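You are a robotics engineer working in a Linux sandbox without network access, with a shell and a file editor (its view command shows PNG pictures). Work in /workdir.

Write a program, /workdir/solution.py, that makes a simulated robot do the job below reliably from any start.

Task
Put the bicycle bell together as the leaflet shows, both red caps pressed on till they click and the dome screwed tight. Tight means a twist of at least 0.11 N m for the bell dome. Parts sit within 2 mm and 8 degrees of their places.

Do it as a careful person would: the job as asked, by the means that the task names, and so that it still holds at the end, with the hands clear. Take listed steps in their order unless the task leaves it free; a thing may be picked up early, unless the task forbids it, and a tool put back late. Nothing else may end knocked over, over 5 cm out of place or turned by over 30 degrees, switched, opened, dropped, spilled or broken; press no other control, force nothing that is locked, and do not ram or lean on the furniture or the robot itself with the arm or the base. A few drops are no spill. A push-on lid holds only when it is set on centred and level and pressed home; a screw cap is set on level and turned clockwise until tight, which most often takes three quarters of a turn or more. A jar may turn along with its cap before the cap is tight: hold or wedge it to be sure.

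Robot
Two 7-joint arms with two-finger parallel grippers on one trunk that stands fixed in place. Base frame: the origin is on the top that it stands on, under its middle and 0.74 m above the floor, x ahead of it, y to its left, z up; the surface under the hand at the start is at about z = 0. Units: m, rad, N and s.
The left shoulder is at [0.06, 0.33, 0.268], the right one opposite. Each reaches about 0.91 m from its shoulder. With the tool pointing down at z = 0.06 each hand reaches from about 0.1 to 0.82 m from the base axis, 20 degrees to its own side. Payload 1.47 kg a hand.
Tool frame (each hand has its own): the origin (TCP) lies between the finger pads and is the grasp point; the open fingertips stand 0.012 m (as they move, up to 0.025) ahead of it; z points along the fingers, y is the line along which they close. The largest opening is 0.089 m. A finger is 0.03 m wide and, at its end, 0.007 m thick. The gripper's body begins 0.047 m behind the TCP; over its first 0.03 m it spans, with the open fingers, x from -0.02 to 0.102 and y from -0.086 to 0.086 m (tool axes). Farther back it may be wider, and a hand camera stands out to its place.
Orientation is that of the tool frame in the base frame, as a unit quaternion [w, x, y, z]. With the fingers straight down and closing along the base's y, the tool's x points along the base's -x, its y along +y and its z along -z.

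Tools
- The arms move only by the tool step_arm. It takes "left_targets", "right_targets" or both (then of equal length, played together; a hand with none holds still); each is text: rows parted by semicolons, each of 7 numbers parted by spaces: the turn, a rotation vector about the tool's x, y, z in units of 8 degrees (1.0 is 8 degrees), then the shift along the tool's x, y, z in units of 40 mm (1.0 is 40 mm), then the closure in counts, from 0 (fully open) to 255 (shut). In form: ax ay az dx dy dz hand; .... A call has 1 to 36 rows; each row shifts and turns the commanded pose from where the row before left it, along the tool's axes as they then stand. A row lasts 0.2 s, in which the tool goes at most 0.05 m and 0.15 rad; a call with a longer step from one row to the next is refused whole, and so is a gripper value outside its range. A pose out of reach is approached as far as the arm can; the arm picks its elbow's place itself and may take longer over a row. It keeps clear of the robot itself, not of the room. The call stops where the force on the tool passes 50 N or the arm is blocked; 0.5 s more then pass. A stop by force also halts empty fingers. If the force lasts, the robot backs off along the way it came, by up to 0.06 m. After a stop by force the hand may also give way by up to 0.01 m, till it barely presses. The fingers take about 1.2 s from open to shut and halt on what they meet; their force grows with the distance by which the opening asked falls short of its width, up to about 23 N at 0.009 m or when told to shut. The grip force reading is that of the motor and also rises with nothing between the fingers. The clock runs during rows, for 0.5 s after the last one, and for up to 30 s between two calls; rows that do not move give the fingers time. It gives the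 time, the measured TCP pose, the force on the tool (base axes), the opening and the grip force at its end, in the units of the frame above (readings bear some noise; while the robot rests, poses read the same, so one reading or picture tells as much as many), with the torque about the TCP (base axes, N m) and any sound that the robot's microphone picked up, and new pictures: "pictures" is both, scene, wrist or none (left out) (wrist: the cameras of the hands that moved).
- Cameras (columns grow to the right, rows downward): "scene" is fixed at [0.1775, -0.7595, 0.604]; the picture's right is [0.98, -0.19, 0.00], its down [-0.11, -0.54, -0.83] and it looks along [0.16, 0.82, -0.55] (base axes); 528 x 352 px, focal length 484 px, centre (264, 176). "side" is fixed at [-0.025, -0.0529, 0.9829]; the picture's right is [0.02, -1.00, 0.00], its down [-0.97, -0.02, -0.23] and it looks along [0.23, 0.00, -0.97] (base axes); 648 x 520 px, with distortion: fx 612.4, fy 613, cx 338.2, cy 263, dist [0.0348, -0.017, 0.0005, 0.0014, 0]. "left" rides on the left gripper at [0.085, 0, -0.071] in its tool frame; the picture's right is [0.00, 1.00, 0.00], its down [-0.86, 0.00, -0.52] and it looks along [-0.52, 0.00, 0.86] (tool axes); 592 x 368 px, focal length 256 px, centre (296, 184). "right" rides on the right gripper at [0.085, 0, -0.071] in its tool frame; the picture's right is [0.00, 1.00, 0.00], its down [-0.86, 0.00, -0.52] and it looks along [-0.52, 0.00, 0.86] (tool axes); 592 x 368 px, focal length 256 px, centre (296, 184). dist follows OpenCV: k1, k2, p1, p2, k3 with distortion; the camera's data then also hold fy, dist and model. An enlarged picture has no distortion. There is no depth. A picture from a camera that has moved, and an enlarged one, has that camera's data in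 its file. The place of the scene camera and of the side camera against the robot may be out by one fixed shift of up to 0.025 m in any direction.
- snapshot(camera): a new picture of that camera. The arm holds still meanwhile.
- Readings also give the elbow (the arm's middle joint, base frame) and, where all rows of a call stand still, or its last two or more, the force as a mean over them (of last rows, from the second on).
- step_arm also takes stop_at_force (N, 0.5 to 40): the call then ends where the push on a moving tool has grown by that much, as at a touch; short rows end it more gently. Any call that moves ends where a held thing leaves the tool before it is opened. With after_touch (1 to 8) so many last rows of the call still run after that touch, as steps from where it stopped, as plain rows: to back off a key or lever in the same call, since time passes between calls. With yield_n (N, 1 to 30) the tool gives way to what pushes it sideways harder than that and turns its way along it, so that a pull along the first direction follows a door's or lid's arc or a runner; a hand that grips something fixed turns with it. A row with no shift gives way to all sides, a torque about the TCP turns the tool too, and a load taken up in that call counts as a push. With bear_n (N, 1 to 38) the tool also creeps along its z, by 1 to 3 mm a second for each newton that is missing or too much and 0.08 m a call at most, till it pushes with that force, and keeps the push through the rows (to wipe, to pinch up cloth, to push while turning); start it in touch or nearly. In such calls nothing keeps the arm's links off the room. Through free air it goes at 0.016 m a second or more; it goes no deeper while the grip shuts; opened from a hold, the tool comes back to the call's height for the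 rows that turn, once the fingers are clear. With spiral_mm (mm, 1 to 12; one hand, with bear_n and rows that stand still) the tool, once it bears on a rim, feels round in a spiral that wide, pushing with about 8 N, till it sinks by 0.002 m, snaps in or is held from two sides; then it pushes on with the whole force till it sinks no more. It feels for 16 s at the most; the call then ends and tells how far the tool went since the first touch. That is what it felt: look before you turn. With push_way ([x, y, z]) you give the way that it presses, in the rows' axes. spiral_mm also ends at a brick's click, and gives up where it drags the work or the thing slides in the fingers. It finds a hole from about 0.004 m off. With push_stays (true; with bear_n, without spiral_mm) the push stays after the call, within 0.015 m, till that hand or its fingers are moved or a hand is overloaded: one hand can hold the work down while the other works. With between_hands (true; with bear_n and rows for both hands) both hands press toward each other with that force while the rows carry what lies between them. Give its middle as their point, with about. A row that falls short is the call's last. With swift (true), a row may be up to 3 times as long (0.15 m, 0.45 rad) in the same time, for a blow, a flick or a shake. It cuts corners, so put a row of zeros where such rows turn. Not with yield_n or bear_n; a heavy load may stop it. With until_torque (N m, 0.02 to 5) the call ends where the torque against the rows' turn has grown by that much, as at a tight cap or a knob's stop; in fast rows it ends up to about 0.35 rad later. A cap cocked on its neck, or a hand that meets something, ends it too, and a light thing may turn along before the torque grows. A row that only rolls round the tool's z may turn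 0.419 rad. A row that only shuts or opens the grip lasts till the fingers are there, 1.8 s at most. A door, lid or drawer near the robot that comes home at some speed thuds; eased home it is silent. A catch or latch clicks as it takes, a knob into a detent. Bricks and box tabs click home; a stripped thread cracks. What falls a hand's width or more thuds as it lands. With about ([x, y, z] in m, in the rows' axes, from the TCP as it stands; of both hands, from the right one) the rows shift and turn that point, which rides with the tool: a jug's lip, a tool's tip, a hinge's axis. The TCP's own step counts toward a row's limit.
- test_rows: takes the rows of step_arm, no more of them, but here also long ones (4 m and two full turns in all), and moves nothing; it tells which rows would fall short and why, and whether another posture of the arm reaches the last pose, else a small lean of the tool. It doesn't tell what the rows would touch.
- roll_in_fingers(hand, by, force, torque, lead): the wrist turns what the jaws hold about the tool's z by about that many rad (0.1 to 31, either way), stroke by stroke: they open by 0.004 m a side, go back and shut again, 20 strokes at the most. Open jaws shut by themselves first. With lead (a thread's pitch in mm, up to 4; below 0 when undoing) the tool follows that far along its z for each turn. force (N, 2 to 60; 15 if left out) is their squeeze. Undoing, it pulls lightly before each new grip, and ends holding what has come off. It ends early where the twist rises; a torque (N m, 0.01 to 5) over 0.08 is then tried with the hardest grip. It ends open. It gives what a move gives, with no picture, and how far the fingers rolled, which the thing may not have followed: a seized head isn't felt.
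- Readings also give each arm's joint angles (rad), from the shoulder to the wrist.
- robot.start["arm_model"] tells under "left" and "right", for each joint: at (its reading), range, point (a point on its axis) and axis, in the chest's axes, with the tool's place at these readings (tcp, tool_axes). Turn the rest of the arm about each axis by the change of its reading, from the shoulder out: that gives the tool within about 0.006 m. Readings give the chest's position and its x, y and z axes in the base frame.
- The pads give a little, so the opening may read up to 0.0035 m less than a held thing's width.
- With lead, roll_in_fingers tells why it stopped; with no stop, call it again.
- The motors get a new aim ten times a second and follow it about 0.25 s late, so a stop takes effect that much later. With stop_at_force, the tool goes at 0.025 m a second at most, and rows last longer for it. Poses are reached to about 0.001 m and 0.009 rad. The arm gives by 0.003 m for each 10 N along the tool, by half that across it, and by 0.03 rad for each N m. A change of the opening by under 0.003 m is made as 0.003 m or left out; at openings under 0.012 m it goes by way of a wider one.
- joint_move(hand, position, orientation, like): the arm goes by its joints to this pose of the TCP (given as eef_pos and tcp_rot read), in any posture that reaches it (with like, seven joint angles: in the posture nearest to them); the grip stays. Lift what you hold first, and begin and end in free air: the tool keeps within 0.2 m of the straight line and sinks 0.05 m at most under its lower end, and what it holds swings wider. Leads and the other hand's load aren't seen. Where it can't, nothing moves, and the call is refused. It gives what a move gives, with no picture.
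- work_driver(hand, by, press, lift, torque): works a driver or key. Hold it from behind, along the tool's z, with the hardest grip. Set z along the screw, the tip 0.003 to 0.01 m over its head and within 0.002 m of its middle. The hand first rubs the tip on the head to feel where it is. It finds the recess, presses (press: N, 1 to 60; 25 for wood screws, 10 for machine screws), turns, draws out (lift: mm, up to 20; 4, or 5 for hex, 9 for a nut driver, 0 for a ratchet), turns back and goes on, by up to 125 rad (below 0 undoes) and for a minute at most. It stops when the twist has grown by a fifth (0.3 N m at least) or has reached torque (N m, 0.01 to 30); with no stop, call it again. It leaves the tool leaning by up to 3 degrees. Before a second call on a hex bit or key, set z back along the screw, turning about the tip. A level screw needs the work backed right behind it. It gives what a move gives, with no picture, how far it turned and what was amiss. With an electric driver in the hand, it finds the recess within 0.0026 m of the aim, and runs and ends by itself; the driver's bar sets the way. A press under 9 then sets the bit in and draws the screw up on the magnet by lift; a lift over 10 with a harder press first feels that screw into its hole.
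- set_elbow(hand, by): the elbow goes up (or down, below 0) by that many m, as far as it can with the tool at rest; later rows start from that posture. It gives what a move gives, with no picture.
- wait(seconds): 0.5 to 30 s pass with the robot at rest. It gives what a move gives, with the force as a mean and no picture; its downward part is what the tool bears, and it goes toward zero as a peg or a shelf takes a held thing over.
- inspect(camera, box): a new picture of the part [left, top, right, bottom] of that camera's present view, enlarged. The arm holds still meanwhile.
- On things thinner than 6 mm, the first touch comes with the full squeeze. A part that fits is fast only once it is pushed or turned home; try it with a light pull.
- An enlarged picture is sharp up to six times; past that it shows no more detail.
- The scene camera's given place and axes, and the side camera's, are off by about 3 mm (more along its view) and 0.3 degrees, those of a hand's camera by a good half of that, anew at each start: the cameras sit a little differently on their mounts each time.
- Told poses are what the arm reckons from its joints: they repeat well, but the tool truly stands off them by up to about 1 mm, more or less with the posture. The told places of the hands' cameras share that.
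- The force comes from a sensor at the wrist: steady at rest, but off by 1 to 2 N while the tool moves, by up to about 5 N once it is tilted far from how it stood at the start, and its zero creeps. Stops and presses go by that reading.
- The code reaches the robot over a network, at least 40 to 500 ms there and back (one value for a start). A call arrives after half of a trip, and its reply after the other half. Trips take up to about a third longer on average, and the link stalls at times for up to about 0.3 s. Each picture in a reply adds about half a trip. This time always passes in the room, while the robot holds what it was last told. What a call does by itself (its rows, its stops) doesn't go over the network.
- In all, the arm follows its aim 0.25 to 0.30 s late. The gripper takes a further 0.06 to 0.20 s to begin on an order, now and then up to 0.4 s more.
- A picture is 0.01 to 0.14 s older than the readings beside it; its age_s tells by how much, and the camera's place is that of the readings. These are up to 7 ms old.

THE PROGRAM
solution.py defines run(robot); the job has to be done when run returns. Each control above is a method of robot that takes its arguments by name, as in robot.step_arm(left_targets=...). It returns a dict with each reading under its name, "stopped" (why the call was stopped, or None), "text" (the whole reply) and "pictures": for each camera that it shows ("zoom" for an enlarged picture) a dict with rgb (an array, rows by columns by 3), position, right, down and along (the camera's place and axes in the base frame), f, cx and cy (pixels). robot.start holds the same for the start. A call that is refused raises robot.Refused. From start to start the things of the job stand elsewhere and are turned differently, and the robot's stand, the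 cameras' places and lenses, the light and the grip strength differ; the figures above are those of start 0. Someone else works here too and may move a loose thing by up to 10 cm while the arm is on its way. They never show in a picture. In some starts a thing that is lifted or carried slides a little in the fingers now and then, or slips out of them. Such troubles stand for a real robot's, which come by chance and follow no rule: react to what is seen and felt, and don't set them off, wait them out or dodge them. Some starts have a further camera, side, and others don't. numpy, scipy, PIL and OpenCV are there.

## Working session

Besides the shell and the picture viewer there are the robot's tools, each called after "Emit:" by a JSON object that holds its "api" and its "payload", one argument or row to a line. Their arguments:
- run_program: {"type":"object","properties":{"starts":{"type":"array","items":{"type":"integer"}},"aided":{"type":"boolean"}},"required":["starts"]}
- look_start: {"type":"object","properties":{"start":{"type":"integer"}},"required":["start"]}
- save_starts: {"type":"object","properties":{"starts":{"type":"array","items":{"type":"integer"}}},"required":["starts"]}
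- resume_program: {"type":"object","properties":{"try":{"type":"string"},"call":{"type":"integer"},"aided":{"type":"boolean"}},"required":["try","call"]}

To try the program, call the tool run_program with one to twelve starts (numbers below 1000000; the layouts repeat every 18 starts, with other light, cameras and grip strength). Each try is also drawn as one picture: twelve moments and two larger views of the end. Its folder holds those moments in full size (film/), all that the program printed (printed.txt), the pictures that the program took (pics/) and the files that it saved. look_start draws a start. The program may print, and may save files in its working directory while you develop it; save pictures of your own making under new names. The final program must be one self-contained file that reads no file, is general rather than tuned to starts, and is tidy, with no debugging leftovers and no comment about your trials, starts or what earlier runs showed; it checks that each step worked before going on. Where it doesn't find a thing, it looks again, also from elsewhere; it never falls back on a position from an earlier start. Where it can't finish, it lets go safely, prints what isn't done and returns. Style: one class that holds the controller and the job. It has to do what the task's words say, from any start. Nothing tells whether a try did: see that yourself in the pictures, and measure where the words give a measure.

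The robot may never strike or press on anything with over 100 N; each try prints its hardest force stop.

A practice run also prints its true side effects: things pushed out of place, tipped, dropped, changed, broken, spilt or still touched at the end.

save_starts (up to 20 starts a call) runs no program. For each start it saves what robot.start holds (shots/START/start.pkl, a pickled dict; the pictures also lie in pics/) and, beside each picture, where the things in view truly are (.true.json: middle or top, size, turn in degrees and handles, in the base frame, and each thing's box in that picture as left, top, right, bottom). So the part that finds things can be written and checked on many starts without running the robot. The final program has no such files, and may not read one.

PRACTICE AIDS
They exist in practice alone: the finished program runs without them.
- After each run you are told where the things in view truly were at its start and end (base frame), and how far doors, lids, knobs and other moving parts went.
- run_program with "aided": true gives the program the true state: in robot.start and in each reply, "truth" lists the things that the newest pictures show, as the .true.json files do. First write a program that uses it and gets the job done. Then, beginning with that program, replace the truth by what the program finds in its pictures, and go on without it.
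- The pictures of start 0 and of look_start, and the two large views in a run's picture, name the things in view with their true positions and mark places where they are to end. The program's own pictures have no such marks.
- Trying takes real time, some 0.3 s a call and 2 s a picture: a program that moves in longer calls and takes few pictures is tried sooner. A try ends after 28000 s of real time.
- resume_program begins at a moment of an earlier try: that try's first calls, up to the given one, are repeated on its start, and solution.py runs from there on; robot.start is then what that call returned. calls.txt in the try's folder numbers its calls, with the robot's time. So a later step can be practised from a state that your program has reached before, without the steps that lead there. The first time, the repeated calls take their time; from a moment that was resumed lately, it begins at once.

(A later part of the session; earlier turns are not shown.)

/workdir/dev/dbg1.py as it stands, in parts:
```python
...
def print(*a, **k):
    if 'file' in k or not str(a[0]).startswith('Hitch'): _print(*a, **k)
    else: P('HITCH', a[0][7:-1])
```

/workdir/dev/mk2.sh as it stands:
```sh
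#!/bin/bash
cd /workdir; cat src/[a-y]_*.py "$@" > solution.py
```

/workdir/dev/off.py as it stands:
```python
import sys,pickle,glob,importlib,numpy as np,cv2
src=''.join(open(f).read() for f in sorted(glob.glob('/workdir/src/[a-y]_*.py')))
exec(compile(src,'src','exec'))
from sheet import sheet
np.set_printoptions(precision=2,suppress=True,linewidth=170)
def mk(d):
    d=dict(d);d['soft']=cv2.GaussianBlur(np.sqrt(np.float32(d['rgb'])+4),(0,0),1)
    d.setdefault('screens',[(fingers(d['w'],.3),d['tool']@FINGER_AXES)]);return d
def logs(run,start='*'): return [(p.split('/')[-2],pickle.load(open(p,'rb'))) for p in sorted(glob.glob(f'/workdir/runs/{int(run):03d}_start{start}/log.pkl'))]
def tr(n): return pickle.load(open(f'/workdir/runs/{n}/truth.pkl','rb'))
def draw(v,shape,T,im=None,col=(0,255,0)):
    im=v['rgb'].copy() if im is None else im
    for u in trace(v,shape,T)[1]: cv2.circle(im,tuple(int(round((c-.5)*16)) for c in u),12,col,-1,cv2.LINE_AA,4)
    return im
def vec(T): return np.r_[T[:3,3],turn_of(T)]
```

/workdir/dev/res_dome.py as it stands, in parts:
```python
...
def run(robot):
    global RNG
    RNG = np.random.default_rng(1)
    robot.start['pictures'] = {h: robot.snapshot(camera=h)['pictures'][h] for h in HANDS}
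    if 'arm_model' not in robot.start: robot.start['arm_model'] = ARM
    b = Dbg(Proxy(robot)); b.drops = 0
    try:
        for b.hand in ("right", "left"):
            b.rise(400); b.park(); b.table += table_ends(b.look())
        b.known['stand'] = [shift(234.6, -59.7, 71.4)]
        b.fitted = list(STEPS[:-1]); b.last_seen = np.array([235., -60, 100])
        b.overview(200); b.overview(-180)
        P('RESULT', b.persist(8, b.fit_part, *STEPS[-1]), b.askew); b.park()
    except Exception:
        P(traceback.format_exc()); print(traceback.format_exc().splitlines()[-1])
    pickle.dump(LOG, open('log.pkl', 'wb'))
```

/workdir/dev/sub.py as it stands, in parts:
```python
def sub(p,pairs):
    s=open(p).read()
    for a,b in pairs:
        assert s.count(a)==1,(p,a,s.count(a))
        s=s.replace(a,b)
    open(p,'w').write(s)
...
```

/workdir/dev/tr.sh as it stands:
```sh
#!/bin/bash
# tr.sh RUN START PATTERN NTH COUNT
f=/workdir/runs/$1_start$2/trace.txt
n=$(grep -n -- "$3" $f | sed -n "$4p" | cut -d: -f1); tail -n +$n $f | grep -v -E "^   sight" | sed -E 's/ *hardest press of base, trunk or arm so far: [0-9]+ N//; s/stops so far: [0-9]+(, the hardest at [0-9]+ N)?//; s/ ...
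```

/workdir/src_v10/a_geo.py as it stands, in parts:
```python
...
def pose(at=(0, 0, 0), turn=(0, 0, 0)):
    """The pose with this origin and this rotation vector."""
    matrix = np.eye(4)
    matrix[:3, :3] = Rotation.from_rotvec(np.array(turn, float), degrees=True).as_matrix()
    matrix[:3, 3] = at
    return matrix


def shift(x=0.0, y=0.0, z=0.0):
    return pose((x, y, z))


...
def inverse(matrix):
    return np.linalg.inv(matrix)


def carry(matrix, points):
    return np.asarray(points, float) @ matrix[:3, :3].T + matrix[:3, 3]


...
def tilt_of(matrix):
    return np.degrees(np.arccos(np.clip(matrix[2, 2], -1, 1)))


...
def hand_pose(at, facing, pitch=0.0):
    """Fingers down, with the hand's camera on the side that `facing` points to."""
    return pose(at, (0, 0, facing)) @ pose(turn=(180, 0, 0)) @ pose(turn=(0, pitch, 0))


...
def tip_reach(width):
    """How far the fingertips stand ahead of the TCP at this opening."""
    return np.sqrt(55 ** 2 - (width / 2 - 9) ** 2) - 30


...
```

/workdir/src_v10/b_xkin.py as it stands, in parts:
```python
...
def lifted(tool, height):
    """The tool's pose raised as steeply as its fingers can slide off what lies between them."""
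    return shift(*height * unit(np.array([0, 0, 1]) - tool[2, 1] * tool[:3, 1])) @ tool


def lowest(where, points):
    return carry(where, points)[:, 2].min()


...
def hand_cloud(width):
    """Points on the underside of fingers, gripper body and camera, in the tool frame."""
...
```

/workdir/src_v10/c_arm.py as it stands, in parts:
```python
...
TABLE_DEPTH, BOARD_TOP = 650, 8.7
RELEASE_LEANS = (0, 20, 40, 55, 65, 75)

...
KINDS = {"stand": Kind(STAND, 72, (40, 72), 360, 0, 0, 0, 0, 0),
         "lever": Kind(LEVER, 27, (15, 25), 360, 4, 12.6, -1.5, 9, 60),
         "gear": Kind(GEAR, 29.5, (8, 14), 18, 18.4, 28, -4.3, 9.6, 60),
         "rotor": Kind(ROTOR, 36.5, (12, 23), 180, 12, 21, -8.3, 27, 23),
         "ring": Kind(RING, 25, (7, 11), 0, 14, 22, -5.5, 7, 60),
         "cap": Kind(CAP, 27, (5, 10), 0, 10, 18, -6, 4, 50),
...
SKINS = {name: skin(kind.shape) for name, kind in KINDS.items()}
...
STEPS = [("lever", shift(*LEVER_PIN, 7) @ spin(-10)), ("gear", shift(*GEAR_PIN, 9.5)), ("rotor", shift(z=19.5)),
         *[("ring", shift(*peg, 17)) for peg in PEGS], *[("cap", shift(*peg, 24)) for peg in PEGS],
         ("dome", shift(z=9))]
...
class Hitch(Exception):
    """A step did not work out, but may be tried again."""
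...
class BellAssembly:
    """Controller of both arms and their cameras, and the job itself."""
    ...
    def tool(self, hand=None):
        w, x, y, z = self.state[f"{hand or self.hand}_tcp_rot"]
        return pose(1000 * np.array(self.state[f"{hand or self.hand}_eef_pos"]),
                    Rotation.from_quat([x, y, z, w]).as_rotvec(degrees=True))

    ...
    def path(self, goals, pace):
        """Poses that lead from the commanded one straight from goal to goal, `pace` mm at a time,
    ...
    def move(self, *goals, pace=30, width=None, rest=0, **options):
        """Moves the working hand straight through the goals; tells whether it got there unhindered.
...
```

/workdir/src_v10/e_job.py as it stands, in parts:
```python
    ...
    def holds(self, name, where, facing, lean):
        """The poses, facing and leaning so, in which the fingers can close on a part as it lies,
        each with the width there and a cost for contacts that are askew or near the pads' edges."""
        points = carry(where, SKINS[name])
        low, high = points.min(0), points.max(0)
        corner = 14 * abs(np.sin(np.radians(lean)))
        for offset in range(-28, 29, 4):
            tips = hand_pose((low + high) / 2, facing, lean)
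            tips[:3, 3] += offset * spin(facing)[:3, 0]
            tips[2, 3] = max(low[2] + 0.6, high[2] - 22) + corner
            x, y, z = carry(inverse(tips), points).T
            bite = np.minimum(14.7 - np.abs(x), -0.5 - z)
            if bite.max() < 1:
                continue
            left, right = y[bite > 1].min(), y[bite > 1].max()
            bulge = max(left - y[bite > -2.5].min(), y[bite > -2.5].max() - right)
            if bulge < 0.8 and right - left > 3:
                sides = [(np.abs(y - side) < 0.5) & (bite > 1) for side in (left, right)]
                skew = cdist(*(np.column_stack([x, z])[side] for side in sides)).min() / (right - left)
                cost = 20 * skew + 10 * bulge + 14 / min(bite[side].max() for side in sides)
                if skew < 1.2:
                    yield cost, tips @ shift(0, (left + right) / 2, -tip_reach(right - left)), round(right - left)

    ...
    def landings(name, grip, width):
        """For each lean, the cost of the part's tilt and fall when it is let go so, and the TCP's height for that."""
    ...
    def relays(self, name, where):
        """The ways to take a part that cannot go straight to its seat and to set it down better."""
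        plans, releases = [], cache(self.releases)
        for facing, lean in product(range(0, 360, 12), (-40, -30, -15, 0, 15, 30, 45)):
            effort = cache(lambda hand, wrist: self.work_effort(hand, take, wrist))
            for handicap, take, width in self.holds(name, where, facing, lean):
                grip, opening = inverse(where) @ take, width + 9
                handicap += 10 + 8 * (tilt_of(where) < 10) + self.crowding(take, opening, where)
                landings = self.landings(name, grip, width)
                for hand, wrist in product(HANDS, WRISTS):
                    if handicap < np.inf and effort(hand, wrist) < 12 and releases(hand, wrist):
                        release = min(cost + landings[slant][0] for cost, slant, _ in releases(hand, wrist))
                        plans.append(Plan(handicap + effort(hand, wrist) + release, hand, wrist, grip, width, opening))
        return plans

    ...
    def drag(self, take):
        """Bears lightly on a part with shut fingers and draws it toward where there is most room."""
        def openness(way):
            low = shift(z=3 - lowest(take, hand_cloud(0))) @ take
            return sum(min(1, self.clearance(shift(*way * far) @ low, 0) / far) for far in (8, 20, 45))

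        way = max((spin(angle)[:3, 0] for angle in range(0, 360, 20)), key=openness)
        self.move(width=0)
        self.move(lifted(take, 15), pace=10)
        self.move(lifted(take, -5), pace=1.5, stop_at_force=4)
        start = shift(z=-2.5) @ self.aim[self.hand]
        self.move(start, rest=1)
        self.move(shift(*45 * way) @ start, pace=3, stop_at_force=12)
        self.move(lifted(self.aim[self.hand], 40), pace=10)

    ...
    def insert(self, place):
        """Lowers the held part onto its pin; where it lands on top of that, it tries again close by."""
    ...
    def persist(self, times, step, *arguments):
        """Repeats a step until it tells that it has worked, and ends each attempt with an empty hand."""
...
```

Emit:
{"api": "run_program", "payload": {
  "starts": [842,841,828,829,831,833,835,836]
}}

```text
start 842: the program ran to its end; ended at 1257 s after 594 calls; force stops 0; side effects: none; picture: runs/048_start842/film.png
truly, at the start (base frame, m): thumb lever middle [0.238, 0.603, 0.027], turned -121.0 degrees; white gear middle [0.186, 0.636, 0.025], turned -121.0 degrees; yellow striker rotor middle [0.145, 0.66, 0.029], turned -121.0 degrees; brass striker ring middle [0.267, 0.331, 0.024], turned -75.0 degrees; brass striker ring middle [0.281, 0.281, 0.024], turned -75.0 degrees; red peg cap middle [0.223, 0.319, 0.024], turned -75.0 degrees; red peg cap middle [0.236, 0.269, 0.024], turned -75.0 degrees; bell dome middle [0.144, 0.46, 0.015], turned 98.0 degrees; cassette leaflet middle [0.504, -0.12, 0.133], turned -90.0 degrees; red knurled ring middle [0.293, 0.048, 0.026], turned -90.0 degrees; rusty sprocket middle [0.293, 0.128, 0.026], turned -90.0 degrees; gear board middle [0.196, 0.63, 0.014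], turned -121.0 degrees; sprocket board middle [0.255, 0.088, 0.014], turned -90.0 degrees; new silver sprocket middle [0.217, 0.012, 0.026], turned -90.0 degrees; gold sprocket middle [0.217, 0.088, 0.026], turned -90.0 degrees; bell leaflet middle [0.531, 0.378, 0.133], turned -99.0 degrees
truly, at the end (base frame, m): thumb lever middle [0.212, 0.436, 0.079], turned -89.0 degrees; white gear middle [0.235, 0.426, 0.077], turned -90.0 degrees; yellow striker rotor middle [0.235, 0.44, 0.084], turned -90.0 degrees; brass striker ring middle [0.236, 0.455, 0.087], turned -96.0 degrees; brass striker ring middle [0.235, 0.425, 0.087], turned -4.0 degrees; red peg cap middle [0.235, 0.456, 0.093], turned 142.0 degrees; red peg cap middle [0.235, 0.425, 0.093], turned 90.0 degrees; bell dome middle [0.235, 0.44, 0.094], turned 31.0 degrees
The bell is put together.

start 841: the program ran to its end; ended at 2089 s after 921 calls; force stops 0; side effects: none; picture: runs/048_start841/film.png
truly, at the start (base frame, m): thumb lever middle [0.292, 0.657, 0.027], turned -71.0 degrees; white gear middle [0.233, 0.639, 0.025], turned -71.0 degrees; yellow striker rotor middle [0.188, 0.624, 0.029], turned -71.0 degrees; brass striker ring middle [0.27, 0.359, 0.024], turned -84.0 degrees; brass striker ring middle [0.275, 0.308, 0.024], turned -84.0 degrees; red peg cap middle [0.224, 0.354, 0.024], turned -84.0 degrees; red peg cap middle [0.23, 0.303, 0.024], turned -84.0 degrees; bell dome middle [0.13, 0.456, 0.015], turned -179.0 degrees; cassette leaflet middle [0.504, -0.07, 0.133], turned -90.0 degrees; red knurled ring middle [0.293, 0.098, 0.026], turned -90.0 degrees; rusty sprocket middle [0.293, 0.178, 0.026], turned -90.0 degrees; gear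 board middle [0.245, 0.643, 0.014], turned -71.0 degrees; sprocket board middle [0.255, 0.138, 0.014], turned -90.0 degrees; gold sprocket middle [0.217, 0.138, 0.026], turned -90.0 degrees; black sprocket middle [0.217, 0.214, 0.026], turned -90.0 degrees; dome board middle [0.288, 0.335, 0.013], turned -84.0 degrees
truly, at the end (base frame, m): thumb lever middle [0.212, 0.486, 0.079], turned -89.0 degrees; white gear middle [0.235, 0.476, 0.077], turned -20.0 degrees; yellow striker rotor middle [0.235, 0.49, 0.084], turned 91.0 degrees; brass striker ring middle [0.234, 0.506, 0.087], turned -14.0 degrees; brass striker ring middle [0.235, 0.476, 0.087], turned -179.0 degrees; red peg cap middle [0.235, 0.506, 0.093], turned 63.0 degrees; bell dome middle [0.235, 0.49, 0.094], turned -109.0 degrees
The bell is put together.

start 828: the program ran to its end; ended at 1413 s after 619 calls; force stops 0; side effects: none; picture: runs/048_start828/film.png
truly, at the start (base frame, m): thumb lever middle [0.3, 0.122, 0.027], turned -97.0 degrees; white gear middle [0.239, 0.132, 0.025], turned -97.0 degrees; yellow striker rotor middle [0.192, 0.138, 0.029], turned -97.0 degrees; brass striker ring middle [0.2, -0.179, 0.024], turned -95.0 degrees; brass striker ring middle [0.195, -0.231, 0.024], turned -95.0 degrees; red peg cap middle [0.154, -0.175, 0.024], turned -95.0 degrees; red peg cap middle [0.149, -0.227, 0.024], turned -95.0 degrees; bell dome middle [0.102, -0.016, 0.015], turned 172.0 degrees; bell leaflet middle [0.499, -0.132, 0.133], turned -88.0 degrees; rusty sprocket middle [0.293, -0.372, 0.026], turned -90.0 degrees; black sprocket middle [0.217, -0.336, 0.026], turned -90.0 degrees; red knurled ring middle [0.293, -0.452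, 0.026], turned -90.0 degrees; gold sprocket middle [0.217, -0.412, 0.026], turned -90.0 degrees; dome board middle [0.214, -0.207, 0.013], turned -95.0 degrees; sprocket board middle [0.255, -0.412, 0.014], turned -90.0 degrees; gear board middle [0.251, 0.13, 0.014], turned -97.0 degrees
truly, at the end (base frame, m): thumb lever middle [0.212, -0.064, 0.079], turned -90.0 degrees; white gear middle [0.235, -0.074, 0.077], turned 162.0 degrees; yellow striker rotor middle [0.235, -0.06, 0.084], turned -87.0 degrees; brass striker ring middle [0.234, -0.044, 0.087], turned 1.0 degrees; brass striker ring middle [0.237, -0.075, 0.087], turned -18.0 degrees; red peg cap middle [0.234, -0.044, 0.093], turned 72.0 degrees; red peg cap middle [0.236, -0.075, 0.093], turned -49.0 degrees; bell dome middle [0.235, -0.06, 0.094], turned 81.0 degrees
The bell is put together.

start 829: the program ran to its end; ended at 983 s after 293 calls; force stops 0; side effects: none; picture: runs/048_start829/film.png
truly, at the start (base frame, m): thumb lever middle [0.272, 0.14, 0.027], turned -72.0 degrees; white gear middle [0.212, 0.123, 0.025], turned -72.0 degrees; yellow striker rotor middle [0.167, 0.109, 0.029], turned -72.0 degrees; brass striker ring middle [0.219, -0.181, 0.024], turned -99.0 degrees; brass striker ring middle [0.211, -0.232, 0.024], turned -99.0 degrees; red peg cap middle [0.174, -0.174, 0.024], turned -99.0 degrees; red peg cap middle [0.165, -0.225, 0.024], turned -99.0 degrees; bell dome middle [0.13, -0.027, 0.015], turned 137.0 degrees; rusty sprocket middle [0.293, -0.372, 0.026], turned -90.0 degrees; black sprocket middle [0.217, -0.336, 0.026], turned -90.0 degrees; red knurled ring middle [0.293, -0.452, 0.026], turned -90.0 degrees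; gold sprocket middle [0.217, -0.412, 0.026], turned -90.0 degrees; sprocket board middle [0.255, -0.412, 0.014], turned -90.0 degrees; dome board middle [0.231, -0.209, 0.013], turned -99.0 degrees; bell leaflet middle [0.533, 0.045, 0.133], turned -99.0 degrees; new silver sprocket middle [0.217, -0.488, 0.026], turned -90.0 degrees
truly, at the end (base frame, m): thumb lever middle [0.123, -0.084, 0.007], turned -145.0 degrees; white gear middle [0.251, -0.057, 0.077], turned -32.0 degrees; yellow striker rotor middle [0.166, 0.108, 0.029], turned -72.0 degrees; brass striker ring middle [0.219, -0.181, 0.024], turned -99.0 degrees; brass striker ring middle [0.211, -0.232, 0.024], turned -99.0 degrees; red peg cap middle [0.174, -0.174, 0.024], turned -99.0 degrees; red peg cap middle [0.165, -0.225, 0.024], turned -99.0 degrees; bell dome middle [0.13, -0.027, 0.015], turned 137.0 degrees
Stopped: the gear is not to be seen where a hand can get at it.
Not done: gear, rotor, ring, ring, cap, cap, dome.

start 831: the program ran to its end; ended at 2634 s after 1050 calls; force stops 0; side effects: none; picture: runs/048_start831/film.png
truly, at the start (base frame, m): thumb lever middle [0.272, 0.092, 0.027], turned -114.0 degrees; white gear middle [0.217, 0.119, 0.025], turned -114.0 degrees; yellow striker rotor middle [0.173, 0.139, 0.029], turned -114.0 degrees; brass striker ring middle [0.254, -0.167, 0.024], turned -83.0 degrees; brass striker ring middle [0.26, -0.219, 0.024], turned -83.0 degrees; red peg cap middle [0.208, -0.173, 0.024], turned -83.0 degrees; red peg cap middle [0.215, -0.225, 0.024], turned -83.0 degrees; bell dome middle [0.105, -0.103, 0.015], turned 58.0 degrees; bell leaflet middle [0.529, -0.141, 0.133], turned -102.0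 degrees; rusty sprocket middle [0.293, -0.372, 0.026], turned -90.0 degrees; dome board middle [0.273, -0.191, 0.013], turned -83.0 degrees; black sprocket middle [0.217, -0.336, 0.026], turned -90.0 degrees; red knurled ring middle [0.293, -0.452, 0.026], turned -90.0 degrees; sprocket board middle [0.255, -0.412, 0.014], turned -90.0 degrees; gold sprocket middle [0.217, -0.412, 0.026], turned -90.0 degrees; gear board middle [0.228, 0.114, 0.014], turned -114.0 degrees
truly, at the end (base frame, m): thumb lever middle [0.212, -0.064, 0.079], turned -90.0 degrees; white gear middle [0.235, -0.074, 0.077], turned -120.0 degrees; yellow striker rotor middle [0.235, -0.06, 0.084], turned -92.0 degrees; brass striker ring middle [0.235, -0.044, 0.087], turned -109.0 degrees; brass striker ring middle [0.234, -0.075, 0.087], turned -108.0 degrees; red peg cap middle [0.235, -0.044, 0.093], turned -111.0 degrees; red peg cap middle [0.235, -0.075, 0.093], turned -41.0 degrees; bell dome middle [0.336, 0.294, 0.015], turned 142.0 degrees
Stopped: the dome could not be fitted.
Not done: dome.

start 833: the program ran to its end; ended at 1305 s after 417 calls; force stops 0; side effects: none; picture: runs/048_start833/film.png
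truly, at the start (base frame, m): thumb lever middle [0.245, 0.079, 0.027], turned -101.0 degrees; white gear middle [0.185, 0.094, 0.025], turned -101.0 degrees; yellow striker rotor middle [0.138, 0.103, 0.029], turned -101.0 degrees; brass striker ring middle [0.224, -0.183, 0.024], turned -92.0 degrees; brass striker ring middle [0.222, -0.234, 0.024], turned -92.0 degrees; red peg cap middle [0.178, -0.181, 0.024], turned -92.0 degrees; red peg cap middle [0.176, -0.233, 0.024], turned -92.0 degrees; bell dome middle [0.35, 0.013, 0.015], turned -156.0 degrees; red scrap tray middle [0.24, -0.795, 0.013], turned -90.0 degrees; cassette leaflet middle [0.504, -0.62, 0.133], turned -90.0 degrees; new silver sprocket middle [0.217, -0.488, 0.026], turned -90.0 degrees; bell leaflet middle [0.536, -0.159, 0.133], turned -90.0 degrees; red knurled ring middle [0.293, -0.452, 0.026], turned -90.0 degrees; gear board middle [0.197, 0.091, 0.014], turned -101.0 degrees; gold sprocket middle [0.217, -0.412, 0.026], turned -90.0 degrees; sprocket board middle [0.255, -0.412, 0.014], turned -90.0 degrees
truly, at the end (base frame, m): thumb lever middle [0.212, -0.064, 0.079], turned -90.0 degrees; white gear middle [0.235, -0.074, 0.077], turned 69.0 degrees; yellow striker rotor middle [0.31, 0.337, 0.006], turned -21.0 degrees; brass striker ring middle [0.224, -0.183, 0.024], turned -92.0 degrees; brass striker ring middle [0.222, -0.234, 0.024], turned -92.0 degrees; red peg cap middle [0.178, -0.181, 0.024], turned -92.0 degrees; red peg cap middle [0.176, -0.233, 0.024], turned -92.0 degrees; bell dome middle [0.35, 0.013, 0.015], turned -156.0 degrees
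Stopped: the rotor could not be fitted.
Not done: rotor, ring, ring, cap, cap, dome.

start 835: the program ran to its end; ended at 2388 s after 1122 calls; force stops 0; side effects: none; picture: runs/048_start835/film.png
truly, at the start (base frame, m): thumb lever middle [0.291, 0.131, 0.027], turned -69.0 degrees; white gear middle [0.233, 0.111, 0.025], turned -69.0 degrees; yellow striker rotor middle [0.188, 0.094, 0.029], turned -69.0 degrees; brass striker ring middle [0.248, -0.193, 0.024], turned -93.0 degrees; brass striker ring middle [0.245, -0.245, 0.024], turned -93.0 degrees; red peg cap middle [0.202, -0.191, 0.024], turned -93.0 degrees; red peg cap middle [0.2, -0.243, 0.024], turned -93.0 degrees; bell dome middle [0.081, -0.164, 0.015], turned -27.0 degrees; rusty sprocket middle [0.293, -0.372, 0.026], turned -90.0 degrees; red knurled ring middle [0.293, -0.452, 0.026], turned -90.0 degrees; gold sprocket middle [0.217, -0.412, 0.026], turned -90.0 degrees; sprocket board middle [0.255, -0.412, 0.014], turned -90.0 degrees; cassette leaflet middle [0.504, -0.62, 0.133], turned -90.0 degrees; black sprocket middle [0.217, -0.336, 0.026], turned -90.0 degrees; bell leaflet middle [0.515, 0.009, 0.133], turned -101.0 degrees; dome board middle [0.263, -0.22, 0.013], turned -93.0 degrees
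truly, at the end (base frame, m): thumb lever middle [0.212, -0.064, 0.079], turned -90.0 degrees; white gear middle [0.235, -0.074, 0.077], turned -178.0 degrees; yellow striker rotor middle [0.235, -0.06, 0.084], turned -90.0 degrees; brass striker ring middle [0.235, -0.045, 0.087], turned -46.0 degrees; brass striker ring middle [0.235, -0.075, 0.087], turned 173.0 degrees; red peg cap middle [0.235, -0.044, 0.093], turned -117.0 degrees; red peg cap middle [0.235, -0.075, 0.093], turned -42.0 degrees; bell dome middle [0.284, 0.332, 0.015], turned -26.0 degrees
Stopped: the dome could not be fitted.
Not done: dome.

start 836: the program ran to its end; ended at 1073 s after 392 calls; force stops 1, the hardest at 50 N; side effects: none; picture: runs/048_start836/film.png
truly, at the start (base frame, m): thumb lever middle [0.272, 0.08, 0.027], turned -105.0 degrees; white gear middle [0.214, 0.098, 0.025], turned -105.0 degrees; yellow striker rotor middle [0.167, 0.111, 0.029], turned -105.0 degrees; brass striker ring middle [0.255, -0.161, 0.024], turned -67.0 degrees; brass striker ring middle [0.276, -0.209, 0.024], turned -67.0 degrees; red peg cap middle [0.213, -0.179, 0.024], turned -67.0 degrees; red peg cap middle [0.233, -0.227, 0.024], turned -67.0 degrees; bell dome middle [0.066, -0.088, 0.015], turned -78.0 degrees; bell leaflet middle [0.545, 0.011, 0.133], turned -79.0 degrees; dome board middle [0.28, -0.179, 0.013], turned -67.0 degrees; gear board middle [0.225, 0.095, 0.014], turned -105.0 degrees; rusty sprocket middle [0.293, -0.372, 0.026], turned -90.0 degrees; black sprocket middle [0.217, -0.336, 0.026], turned -90.0 degrees; gold sprocket middle [0.217, -0.412, 0.026], turned -90.0 degrees; red knurled ring middle [0.293, -0.452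, 0.026], turned -90.0 degrees; sprocket board middle [0.255, -0.412, 0.014], turned -90.0 degrees
truly, at the end (base frame, m): 
Stopped: the gear could not be fitted.
Not done: gear, rotor, ring, ring, cap, cap, dome.
```

```bash
cd /workdir; cp dev/clean_v4.py solution.py; python dev/rec.py 48 | cut -c1-900; grep -h -o "hardest press of base, trunk or arm so far: [0-9]* N" runs/048_start*/trace.txt | sort | uniq -c
```

```text
start828 OKl 
  DROP gear @246,128,84 <v33 291,203,0 t176 l-0> rel(65/77/15) <v38 272,345,19 t33 l8> H:is_not_in_fingers <v43 261,352,9 t3 l-0> OKg 
  DROP rotor @185,84,143 <v57 167,25,5 t92 l-1> rel(75/17/7) <v62 235,446,6 t90 l-1> rel(75/15/10) <v67 278,420,5 t92 l-1> rel(55/22/0) <v72 314,390,16 t2 l-1> OKr OKr OKr OKc OKc 
  DROP dome @102,-18,87 <v127 112,-38,0 t2 l-1> OKd 
start829 OKl 
  DROP gear @237,-80,179 ?x7 <v45 252,-58,76 t1 l67> H:no_hand_can_get_at ...x4 
start831 OKl H:does_not_show_in_finge <v32 216,119,30 t2 l20> 
  DROP gear @222,115,85 <v38 216,119,29 t2 l20> OKg 
  DROP rotor @158,106,140 <v52 157,105,25 t2 l8> H:is_no_longer_where_it_ <v57 205,125,25 t2 l8> rel(0/2/0) <v62 357,214,16 t3 l-0> OKr OKr OKr OKc OKc 
  DROP dome @43,-117,136 ?x10 <v132 44,-111,30 t177 l-0> rel(55/83/0) <v143 381,102,30 t166 l-0> <v152 206,398,30 t180 l-0> rel(75/65/1) <v161 382,386,30 t180 l-0> rel(75/65/1) <v170 281,419,30 t177 l-0> rel(75/65/2) <v179 284,409,30 t171 l-0> rel(65/69/-1) <v188 319,492,30 t174 l-1> H:fingers_cannot_get_rou rel(0/136/0) <v203 304,219,30 t172 l-0> rel(28/162/-2) <v214 325,185,29 t179 l-1> rel(75/66/0) <v223 272,412,30 t163 l-1> rel(65/58/1) 
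start833 OKl 
  DROP gear @228,106,139 <v33 222,109,19 t2 l9> OKg 
  DROP rotor @134,86,136 ?x2 <v52 126,197,7 t85 l0> rel(75/61/0) <v57 341,422,2 t163 l0> <v62 349,206,6 t91 l0> <v67 298,440,6 t92 l0> H:has_slipped_out_of_fin <v72 144,469,6 t93 l0> H:no_hand_can_get_at <v75 144,470,6 t94 l0> H:is_not_in_fingers <v80 156,469,6 t89 l0> rel(0/71/1) <v85 297,273,7 t91 l0> rel(40/21/4) <v90 329,291,7 t87 l0> rel(65/23/0) <v95 377,327,7 t88 l0> rel(75/14/12) <v100 353,388,6 t93 l0> rel(40/13/11) 
start835 OKl 
  DROP gear @240,116,101 <v32 234,112,30 t1 l20> OKg 
  DROP rotor @214,29,148 <v46 215,29,16 t4 l-0> OKr OKr OKr OKc OKc 
  DROP dome @79,-173,103 ?x10 <v117 27,-130,30 t180 l0> rel(40/180/55) <v126 248,-143,30 t162 l-0> rel(75/58/8) ?x2 <v140 288,331,29 t178 l-1> rel(75/66/3) ?x2 <v152 288,330,30 t164 l-1> H:has_slipped_out_of_fin <v161 288,331,30 t172 l-1> rel(75/72/0) ?x2 <v173 288,329,30 t174 l-1> rel(75/69/0) ?x2 <v185 286,325,30 t173 l-1> rel(75/70/0) <v194 271,309,29 t179 l-1> rel(75/64/0) ?x2 <v206 281,323,29 t180 l-1> rel(75/65/1) ?x2 <v218 285,323,29 t176 l-1> rel(75/76/1) ?x2 <v230 280,324,30 t174 l-1> rel(75/70/0) 
start836 OKl 
  DROP gear @266,66,142 ? <v34 95,-13,-1 t178 l-1> H:fingers_cannot_get_rou <v39 95,-13,-1 t178 l-1> H:fingers_cannot_get_rou <v44 95,-13,-1 t178 l-1> drag <v49 95,-13,-1 t178 l-1> drag <v54 95,-13,-1 t178 l-1> drag <v59 95,-13,-1 t178 l-1> drag <v64 95,-13,-1 t178 l-1> drag <v69 95,-13,-1 t178 l-1> drag <v74 95,-13,-1 t178 l-1> drag <v79 95,-13,-1 t178 l-1> drag <v84 95,-13,-1 t178 l-1> drag 
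start841 OKl 
  DROP gear @172,637,146 ?x15 <v55 171,594,18 t3 l9> OKg 
  DROP rotor @205,575,144 <v70 246,574,6 t88 l-0> rel(0/70/3) <v75 299,852,6 t86 l-0> rel(65/21/2) <v80 244,902,16 t3 l-0> OKr OKr OKr OKc OKc 
  DROP dome @130,457,103 <v156 133,450,29 t179 l-1> rel(75/64/1) <v165 359,861,30 t173 l-1> H:is_no_longer_where_it_ <v174 359,861,30 t173 l-1> H:is_not_in_fingers <v183 363,874,30 t170 l-1> rel(75/56/4) <v192 291,873,0 t1 l-1> OKd 
start842 OKl 
  DROP gear @253,593,146 <v32 372,459,19 t34 l9> OKg 
  DROP rotor @116,614,142 <v46 130,602,6 t89 l0> rel(20/62/5) <v51 331,808,7 t87 l0> rel(65/23/2) <v56 305,776,16 t0 l0> OKr OKr OKr OKc OKc 
  DROP dome @107,460,126 ?x5 <v119 78,506,0 t2 l-0> OKd 
     65 hardest press of base, trunk or arm so far: 36 N
```

```bash
cd /workdir; grep -n -A22 "def hand_cloud" src/b_xkin.py; cat dev/st.py; cd dev; python - <<'E'
from off import *
W=shift(300,300,30)@pose(turn=(180,0,0))
for lean in (-40,-45,-50,-55,-60):
    h=list(BellAssembly.holds(None,'dome',W,0,lean))
    print(lean,[(round(c,1),t[:3,3].round().tolist(),w,round(float(carry(t,hand_cloud(w+9))[hand_cloud(w+9)[:,2]<-40][:,2].min()),1)) for c,t,w in h])
for lean in (-30,-40):
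    t=hand_pose((0,0,0.6+14*abs(np.sin(np.radians(lean)))),0,lean)@shift(z=-25); c=hand_cloud(20); print(lean,carry(t,c)[c[:,2]<-40][:,2].min())
E
```

```text
61:def hand_cloud(width):
62-    """Points on the underside of fingers, gripper body and camera, in the tool frame."""
63-    def sheet(x0, x1, y0, y1, z):
64-        xs, ys = np.linspace(x0, x1, int((x1 - x0) / 8) + 2), np.linspace(y0, y1, int((y1 - y0) / 8) + 2)
65-        return [(x, side * y, z) for x in xs for y in ys for side in (1, -1)]
66-    tip, inner = tip_reach(width), width / 2
67-    return np.array(sheet(-16, 16, inner, inner + 7, tip) + sheet(-13, 13, inner, inner + 7, tip)
68-                    + sheet(-8, 8, inner, inner + 13, tip - 8) + sheet(-20, 20, inner, inner + 28, tip - 40)
69-                    + sheet(-22, 22, 0, inner + 42, -47) + sheet(20, 104, 0, 18, -50) + sheet(-55, 40, 0, 50, -75))
70-
71-
from k1 import *
def states(run,start):
    L=logs(run,start)[0][1]; return L,[i for i,d in enumerate(L) if 'state' in d]
def restore(run,start,i,L=None):
    L=L or logs(run,start)[0][1]; s=L[i]['state']; b=bot(start%18)
    for k,v in s.items():
        if k in ('pins','boards'): v=[Post(*p) for p in v]
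        if k!='args': setattr(b,k,v)
    return b,s['args']
def show(b,name,T,r,n=3):
    for p in sorted(r,key=lambda p:p.cost)[:n]:
        t=T@spin(p.turn)@p.grip; s=f'   {p.cost:.1f} {p.hand} {p.wrist} w{p.width} take {t[:3,3].round(1)} f{yaw_of(t):.0f} lean {np.degrees(np.arcsin(t[2,0])):.0f} gap {b.clearance(t,p.opening):.1f} part@tips {(carry(inverse(t),T[:3,3])-(0,0,tip_reach(p.width))).round(1)}'
        if not p.direct and p.width:
            La=b.landings(name,p.grip,p.width); c,l,g=min(b.releases(p.hand,p.wrist),key=lambda r:r[0]+La[r[1]][0]); g=shift(z=La[l][1]-g[2,3])@g; e=g@inverse(p.grip)
            s+=f' | rel {g[:3,3].round()} f{yaw_of(g):.0f} lean {180-tilt_of(g):.0f} tilt {tilt_of(T):.0f}->{tilt_of(e):.0f} fall {lowest(e,SKINS[name]):.0f}'
        print(s)
-40 [(np.float64(2.8), [286.0, 300.0, 33.0], 58, 4.8), (np.float64(1.7), [290.0, 300.0, 33.0], 58, 4.8), (np.float64(1.3), [294.0, 300.0, 33.0], 58, 4.8), (np.float64(1.0), [298.0, 300.0, 33.0], 58, 4.8), (np.float64(1.0), [302.0, 300.0, 33.0], 58, 4.8), (np.float64(1.0), [306.0, 300.0, 33.0], 58, 4.8), (np.float64(1.1), [310.0, 300.0, 33.0], 58, 4.8), (np.float64(1.4), [314.0, 300.0, 33.0], 58, 4.8), (np.float64(2.1), [318.0, 300.0, 33.0], 58, 4.8), (np.float64(3.4), [322.0, 300.0, 33.0], 58, 4.8), (np.float64(8.7), [326.0, 300.0, 33.0], 57, 4.9)]
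-45 [(np.float64(2.1), [287.0, 300.0, 33.0], 58, -5.2), (np.float64(1.5), [291.0, 300.0, 33.0], 58, -5.2), (np.float64(1.1), [295.0, 300.0, 33.0], 58, -5.2), (np.float64(1.0), [299.0, 300.0, 33.0], 58, -5.2), (np.float64(1.0), [303.0, 300.0, 33.0], 58, -5.2), (np.float64(1.0), [307.0, 300.0, 33.0], 58, -5.2), (np.float64(1.1), [311.0, 300.0, 33.0], 58, -5.2), (np.float64(1.5), [315.0, 300.0, 33.0], 58, -5.2), (np.float64(2.1), [319.0, 300.0, 33.0], 58, -5.2), (np.float64(3.7), [323.0, 300.0, 33.0], 58, -5.2), (np.float64(10.9), [327.0, 300.0, 33.0], 57, -5.0)]
-50 [(np.float64(1.7), [288.0, 300.0, 32.0], 58, -15.1), (np.float64(1.3), [292.0, 300.0, 32.0], 58, -15.1), (np.float64(1.1), [296.0, 300.0, 32.0], 58, -15.1), (np.float64(1.0), [300.0, 300.0, 32.0], 58, -15.1), (np.float64(1.0), [304.0, 300.0, 32.0], 58, -15.1), (np.float64(1.0), [308.0, 300.0, 32.0], 58, -15.1), (np.float64(1.2), [312.0, 300.0, 32.0], 58, -15.1), (np.float64(1.5), [316.0, 300.0, 32.0], 58, -15.1), (np.float64(2.2), [320.0, 300.0, 32.0], 58, -15.1), (np.float64(3.6), [324.0, 300.0, 32.0], 58, -15.1), (np.float64(10.7), [328.0, 300.0, 33.0], 57, -14.9)]
-55 [(np.float64(1.4), [289.0, 300.0, 32.0], 58, -24.8), (np.float64(1.2), [293.0, 300.0, 32.0], 58, -24.8), (np.float64(1.0), [297.0, 300.0, 32.0], 58, -24.8), (np.float64(1.0), [301.0, 300.0, 32.0], 58, -24.8), (np.float64(1.0), [305.0, 300.0, 32.0], 58, -24.8), (np.float64(1.0), [309.0, 300.0, 32.0], 58, -24.8), (np.float64(1.3), [313.0, 300.0, 32.0], 58, -24.8), (np.float64(1.6), [317.0, 300.0, 32.0], 58, -24.8), (np.float64(2.4), [321.0, 300.0, 32.0], 58, -24.8), (np.float64(6.4), [325.0, 300.0, 32.0], 58, -24.7)]
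-60 [(np.float64(1.2), [290.0, 300.0, 31.0], 58, -34.2), (np.float64(1.0), [294.0, 300.0, 31.0], 58, -34.2), (np.float64(1.0), [298.0, 300.0, 31.0], 58, -34.2), (np.float64(1.0), [302.0, 300.0, 31.0], 58, -34.2), (np.float64(1.0), [306.0, 300.0, 31.0], 58, -34.2), (np.float64(1.1), [310.0, 300.0, 31.0], 58, -34.2), (np.float64(1.3), [314.0, 300.0, 31.0], 58, -34.2), (np.float64(1.7), [318.0, 300.0, 31.0], 58, -34.2), (np.float64(2.9), [322.0, 300.0, 31.0], 58, -34.2), (np.float64(8.2), [327.0, 300.0, 31.0], 57, -34.2), (np.float64(21.9), [331.0, 300.0, 31.0], 56, -34.0)]
-30 20.55190528383291
-40 0.2024483621348061
```

```bash
cd /workdir; f=runs/048_start836/trace.txt; n=$(grep -n "hardest at 50" $f | head -1 | cut -d: -f1); n=${n:-$(grep -n -i "50 N" $f | head -1 | cut -d: -f1)}; sed -n "$((n-7)),$((n+3))p" $f | sed -E 's/ +/ /g' | cut -c1-260
```

```text
1046 move r [103.9 -15.1 72.4] 165 err [ 0.3 -0.2 0.4] F [ 0.5 0. -0.5] Tz -0.02 w 24.0 
 cross_sight gear v[86, 87] at [ 91.83 -13.35 0.16] yaw -162.4 tilt 178.1 q 0.69 d [ 3.48 0.65 -0.9 0.21 -0.01 0.37]
DRAG [100. -15. 36.]
1048 move r [103.9 -15.1 72.3] 165 err [ 0.4 -0.2 0.4] F [ 0.5 -0.1 -0.3] Tz -0.03 w 0.0 
1050 move r [100.3 -15.4 51.4] 164 err [ 4.8 0.8 -5.3] F [ 2.3 -0.1 0.2] Tz -0.05 w 0.0 [ 26 36 24 126 -146 -47 35] FAIL stopped in row 3 (right hand): touch
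1052 move r [100.3 -15.5 31.4] 164 err [ 19.8 0.7 -19.7] F [ 3.3 -0.5 -0.3] Tz -0.08 w 0.0 [ 26 36 24 126 -145 -48 34] FAIL stopped in row 2 (right hand): touch
1053 move r [101.6 -15.3 56.9] 164 err [1.2 0.3 0. ] F [ 5.8 -0.6 -1.9] Tz -0.12 w 0.0 
1056 move r [ 93.7 -59.6 56.9] 164 err [ 4.1 28.2 2.7] F [ 2.2 0.4 -0.7] Tz 0.04 w 0.0 [ 26 34 24 129 -146 -47 33] FAIL stops so far: 1, the hardest at 50 N stopped in row 8 (right hand): the force on the tool passed its limit at 50 N (the readings are from af
1058 move r [ 96.6 -30.9 97.7] 166 err [ 0.6 -0.7 -0.2] F [ 0. -0.2 -0.1] Tz -0.04 w 0.0 
1059 move r [ 96.6 -30.9 140. ] 166 err [ 0.2 -0.8 -0.8] F [ 0.2 -0.1 -0.2] Tz -0.03 w 0.0 
1061 move r [170. -30.9 190. ] 166 err [-1.1 0.3 -0.6] F [ 0.4 0.1 -0.3] Tz -0.02 w 0.0 
```

```bash
cd /workdir; cat > /tmp/ed.py <<'E'
import sys; sys.path.insert(0,'dev')
from sub import sub, between
sub('src/e_job.py',[
('''        corner = 14 * abs(np.sin(np.radians(lean)))
        for offset''','''        corner, width = 14 * abs(np.sin(np.radians(lean))), KINDS[name].width
        underside = lowest(hand_pose((0, 0, 1), 0, lean) @ shift(z=-tip_reach(width)), hand_cloud(width))
        for offset'''),
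('tips[2, 3] = max(low[2] + 0.6, high[2] - 22) + corner','tips[2, 3] = max(low[2] + 0.6 + corner, high[2] - 22 + corner, -underside)'),
('(-40, -30, -15, 0, 15, 30, 45)','(-47, -40, -30, -15, 0, 15, 30, 45)'),
('''        self.move(lifted(take, 15), pace=10)
        self.move(lifted(take, -5), pace=1.5, stop_at_force=4)
''','''        if self.move(lifted(take, 15), pace=10):
            self.move(lifted(take, -5), pace=1.5, stop_at_force=4)
        if self.tool()[2, 3] > take[2, 3] + 6:
            raise Hitch("the fingers cannot get down to the part")
'''),
])
sub('src/c_arm.py',[('RELEASE_LEANS = (0, 20, 40, 55, 65, 75)','RELEASE_LEANS = (0, 20, 40, 55, 65, 75, 82)')])
sub('dev/res_dome.py',[("b.persist(8, b.fit_part, *STEPS[-1]), b.askew)","b.persist(10, b.fit_part, *STEPS[-1]))")])
E
python /tmp/ed.py; cd dev; python - <<'E'
from off import *
W=shift(300,300,30)@pose(turn=(180,0,0))
for lean in (-40,-47):
    for c,t,w in BellAssembly.holds(None,'dome',W,0,lean):
        g=inverse(W)@t; La=BellAssembly.landings('dome',g,w)
        s=''
        for l in (75,82):
            e=hand_pose((0,0,La[l][1]),0,l)@inverse(g); s+=f' | {l}: cost {La[l][0]:.1f} tilt {tilt_of(e):.0f} fall {lowest(e,SKINS["dome"]):.0f} tcp {La[l][1]:.0f}'
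        print(lean,round(c,1),t[:3,3].round(),s)
E
```

```text
-40 2.8 [286. 300.  33.]  | 75: cost 31.5 tilt 65 fall 23 tcp 35 | 82: cost 33.2 tilt 58 fall 35 tcp 46
-40 1.7 [290. 300.  33.]  | 75: cost 30.0 tilt 65 fall 20 tcp 35 | 82: cost 31.9 tilt 58 fall 32 tcp 46
-40 1.3 [294. 300.  33.]  | 75: cost 28.6 tilt 65 fall 16 tcp 35 | 82: cost 30.5 tilt 58 fall 28 tcp 46
-40 1.0 [298. 300.  33.]  | 75: cost 27.1 tilt 65 fall 12 tcp 35 | 82: cost 29.1 tilt 58 fall 25 tcp 46
-40 1.0 [302. 300.  33.]  | 75: cost 25.7 tilt 65 fall 9 tcp 35 | 82: cost 27.8 tilt 58 fall 21 tcp 46
-40 1.0 [306. 300.  33.]  | 75: cost 24.2 tilt 65 fall 5 tcp 35 | 82: cost 26.4 tilt 58 fall 18 tcp 46
-40 1.1 [310. 300.  33.]  | 75: cost 22.8 tilt 65 fall 2 tcp 35 | 82: cost 25.1 tilt 58 fall 15 tcp 46
-40 1.4 [314. 300.  33.]  | 75: cost 22.1 tilt 65 fall 0 tcp 37 | 82: cost 23.7 tilt 58 fall 11 tcp 46
-40 2.1 [318. 300.  33.]  | 75: cost 22.1 tilt 65 fall -0 tcp 41 | 82: cost 22.4 tilt 58 fall 8 tcp 46
-40 3.4 [322. 300.  33.]  | 75: cost 22.1 tilt 65 fall 0 tcp 44 | 82: cost 21.0 tilt 58 fall 4 tcp 46
-40 8.7 [326. 300.  33.]  | 75: cost 22.1 tilt 65 fall 0 tcp 48 | 82: cost 7.6 tilt 58 fall 1 tcp 46
-47 8.8 [288. 300.  41.]  | 75: cost 30.0 tilt 58 fall 27 tcp 35 | 82: cost 34.2 tilt 51 fall 39 tcp 46
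-47 3.4 [292. 300.  41.]  | 75: cost 28.7 tilt 58 fall 24 tcp 35 | 82: cost 32.9 tilt 51 fall 36 tcp 46
-47 2.1 [296. 300.  41.]  | 75: cost 27.3 tilt 58 fall 20 tcp 35 | 82: cost 31.7 tilt 51 fall 33 tcp 46
-47 1.5 [300. 300.  41.]  | 75: cost 26.0 tilt 58 fall 17 tcp 35 | 82: cost 30.4 tilt 51 fall 30 tcp 46
-47 1.4 [304. 300.  41.]  | 75: cost 24.6 tilt 58 fall 13 tcp 35 | 82: cost 29.2 tilt 51 fall 27 tcp 46
-47 1.4 [308. 300.  41.]  | 75: cost 23.2 tilt 58 fall 10 tcp 35 | 82: cost 28.0 tilt 51 fall 24 tcp 46
-47 1.7 [312. 300.  41.]  | 75: cost 21.9 tilt 58 fall 7 tcp 35 | 82: cost 26.7 tilt 51 fall 21 tcp 46
-47 2.6 [316. 300.  41.]  | 75: cost 8.5 tilt 58 fall 3 tcp 35 | 82: cost 13.5 tilt 51 fall 18 tcp 46
-47 7.0 [320. 300.  41.]  | 75: cost 7.3 tilt 58 fall 0 tcp 35 | 82: cost 12.2 tilt 51 fall 15 tcp 46
```

```bash
cd /workdir; sed -i 's/RELEASE_LEANS = (0, 20, 40, 55, 65, 75, 82)/RELEASE_LEANS = (0, 20, 40, 55, 65, 75)/' src/c_arm.py; dev/mk2.sh dev/dbg0.py dev/res_dome.py; python -m py_compile solution.py; tail -1 runs/048_start835/calls.txt runs/048_start831/calls.txt 2>/dev/null || for s in 835 831; do tail -n1 runs/048_start$s/calls.txt; done
```

```text
893 2388.1 s joint_move
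985 2634.2 s joint_move
```

Emit:
{"api": "resume_program", "payload": {
  "try": "048_start835",
  "call": 1122
}}

```text
refused: call: 1 to 893 in that try
```

Emit:
{"api": "resume_program", "payload": {
  "try": "048_start835",
  "call": 893
}}

```text
start 835: the program ran to its end; ended at 2649 s after 101 calls; force stops 0; side effects: none; picture: runs/049_start835/film.png
truly, at the start (base frame, m): thumb lever middle [0.291, 0.131, 0.027], turned -69.0 degrees; white gear middle [0.233, 0.111, 0.025], turned -69.0 degrees; yellow striker rotor middle [0.188, 0.094, 0.029], turned -69.0 degrees; brass striker ring middle [0.248, -0.193, 0.024], turned -93.0 degrees; brass striker ring middle [0.245, -0.245, 0.024], turned -93.0 degrees; red peg cap middle [0.202, -0.191, 0.024], turned -93.0 degrees; red peg cap middle [0.2, -0.243, 0.024], turned -93.0 degrees; bell dome middle [0.081, -0.164, 0.015], turned -27.0 degrees; rusty sprocket middle [0.293, -0.372, 0.026], turned -90.0 degrees; red knurled ring middle [0.293, -0.452, 0.026], turned -90.0 degrees; gold sprocket middle [0.217, -0.412, 0.026], turned -90.0 degrees; sprocket board middle [0.255, -0.412, 0.014], turned -90.0 degrees; cassette leaflet middle [0.504, -0.62, 0.133], turned -90.0 degrees; black sprocket middle [0.217, -0.336, 0.026], turned -90.0 degrees; bell leaflet middle [0.515, 0.009, 0.133], turned -101.0 degrees; dome board middle [0.263, -0.22, 0.013], turned -93.0 degrees
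truly, at the end (base frame, m): thumb lever middle [0.212, -0.064, 0.079], turned -90.0 degrees; white gear middle [0.235, -0.074, 0.077], turned -178.0 degrees; yellow striker rotor middle [0.235, -0.06, 0.084], turned -91.0 degrees; brass striker ring middle [0.234, -0.045, 0.087], turned -41.0 degrees; brass striker ring middle [0.235, -0.074, 0.087], turned -159.0 degrees; red peg cap middle [0.235, -0.044, 0.093], turned -118.0 degrees; red peg cap middle [0.235, -0.075, 0.093], turned -42.0 degrees; bell dome middle [0.237, -0.107, 0.025], turned 90.0 degrees; gear board middle [0.244, 0.115, 0.014], turned -69.0 degrees; bell leaflet middle [0.515, 0.009, 0.133], turned -101.0 degrees
<run_path>.DeadEnd: the dome is not to be seen where a hand can get at it
```

Emit:
{"api": "resume_program", "payload": {
  "try": "048_start831",
  "call": 985
}}

```text
start 831: the program ran to its end; ended at 4051 s after 560 calls; force stops 0; side effects: none; picture: runs/050_start831/film.png
truly, at the start (base frame, m): thumb lever middle [0.272, 0.092, 0.027], turned -114.0 degrees; white gear middle [0.217, 0.119, 0.025], turned -114.0 degrees; yellow striker rotor middle [0.173, 0.139, 0.029], turned -114.0 degrees; brass striker ring middle [0.254, -0.167, 0.024], turned -83.0 degrees; brass striker ring middle [0.26, -0.219, 0.024], turned -83.0 degrees; red peg cap middle [0.208, -0.173, 0.024], turned -83.0 degrees; red peg cap middle [0.215, -0.225, 0.024], turned -83.0 degrees; bell dome middle [0.105, -0.103, 0.015], turned 58.0 degrees; bell leaflet middle [0.529, -0.141, 0.133], turned -102.0 degrees; rusty sprocket middle [0.293, -0.372, 0.026], turned -90.0 degrees; dome board middle [0.273, -0.191, 0.013], turned -83.0 degrees; black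 sprocket middle [0.217, -0.336, 0.026], turned -90.0 degrees; red knurled ring middle [0.293, -0.452, 0.026], turned -90.0 degrees; sprocket board middle [0.255, -0.412, 0.014], turned -90.0 degrees; gold sprocket middle [0.217, -0.412, 0.026], turned -90.0 degrees; gear board middle [0.228, 0.114, 0.014], turned -114.0 degrees
truly, at the end (base frame, m): thumb lever middle [0.212, -0.064, 0.079], turned -90.0 degrees; white gear middle [0.235, -0.074, 0.077], turned -120.0 degrees; yellow striker rotor middle [0.235, -0.06, 0.084], turned -91.0 degrees; brass striker ring middle [0.235, -0.044, 0.087], turned -108.0 degrees; brass striker ring middle [0.234, -0.075, 0.087], turned -108.0 degrees; red peg cap middle [0.235, -0.044, 0.093], turned -111.0 degrees; red peg cap middle [0.235, -0.075, 0.093], turned -40.0 degrees; bell dome middle [0.359, 0.279, 0.015], turned 11.0 degrees
```

```bash
cd /workdir; cp dev/clean_v4.py solution.py; python dev/rec.py 49 | cut -c1-700;  python dev/rec.py 50 | cut -c1-900; grep -h "relays" runs/050_start831/trace.txt | cut -c1-120; dev/tr.sh 049 835 "== pick dome" 1 22 "swing|EXAMINE.*none" | cut -c1-150
```

```text
start835 ?x2 <v11 233,-60,76 t105 l46> ?x24 <v54 246,-64,70 t79 l41> ?x2 
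start831 <v7 290,209,30 t166 l-1> rel(65/54/0) <v16 356,355,29 t172 l-1> H:is_not_in_fingers <v25 372,383,29 t175 l-1> rel(75/54/6) <v34 356,284,29 t173 l-1> H:is_no_longer_where_it_ <v43 356,284,29 t174 l-1> rel(75/59/1) <v52 356,280,29 t176 l-1> rel(75/56/3) <v61 359,279,29 t173 l-1> rel(65/69/-1) <v70 234,446,29 t179 l-1> rel(75/66/-1) <v79 377,462,29 t179 l-1> rel(75/66/-1) <v88 377,377,29 t176 l-1> rel(75/57/2) 
   relays 6004 22.3s [(25.2, 'l', 0, 58, 'lean', 47), (25.7, 'l', 0, 58, 'lean', 47)]
   relays 3991 33.1s [(30.2, 'l', 0, 58, 'lean', 40), (30.2, 'l', -150, 58, 'lean', 40)]
   relays 3417 30.2s [(29.4, 'l', 0, 58, 'lean', 47), (30.4, 'l', 0, 58, 'lean', 47)]
   relays 5283 31.4s [(29.5, 'l', 0, 58, 'lean', 40), (29.7, 'l', 0, 58, 'lean', 40)]
   relays 5352 23.8s [(29.4, 'l', 0, 58, 'lean', 40), (29.5, 'l', 0, 58, 'lean', 40)]
   relays 5443 30.5s [(29.6, 'l', 0, 58, 'lean', 47), (29.6, 'l', 0, 58, 'lean', 47)]
   relays 5388 30.4s [(30.3, 'l', -150, 58, 'lean', 40), (31.3, 'l', -150, 58, 'lean', 40)]
   relays 1547 29.8s [(37.3, 'l', 0, 57, 'lean', 47), (37.6, 'l', 0, 57, 'lean', 47)]
   relays 1405 33.0s [(38.8, 'l', 0, 57, 'lean', 47), (39.4, 'l', 0, 57, 'lean', 47)]
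   relays 3562 35.5s [(31.5, 'l', 0, 58, 'lean', 47), (33.5, 'l', 0, 58, 'lean', 47)]tail: invalid number of lines: ‘+’
```

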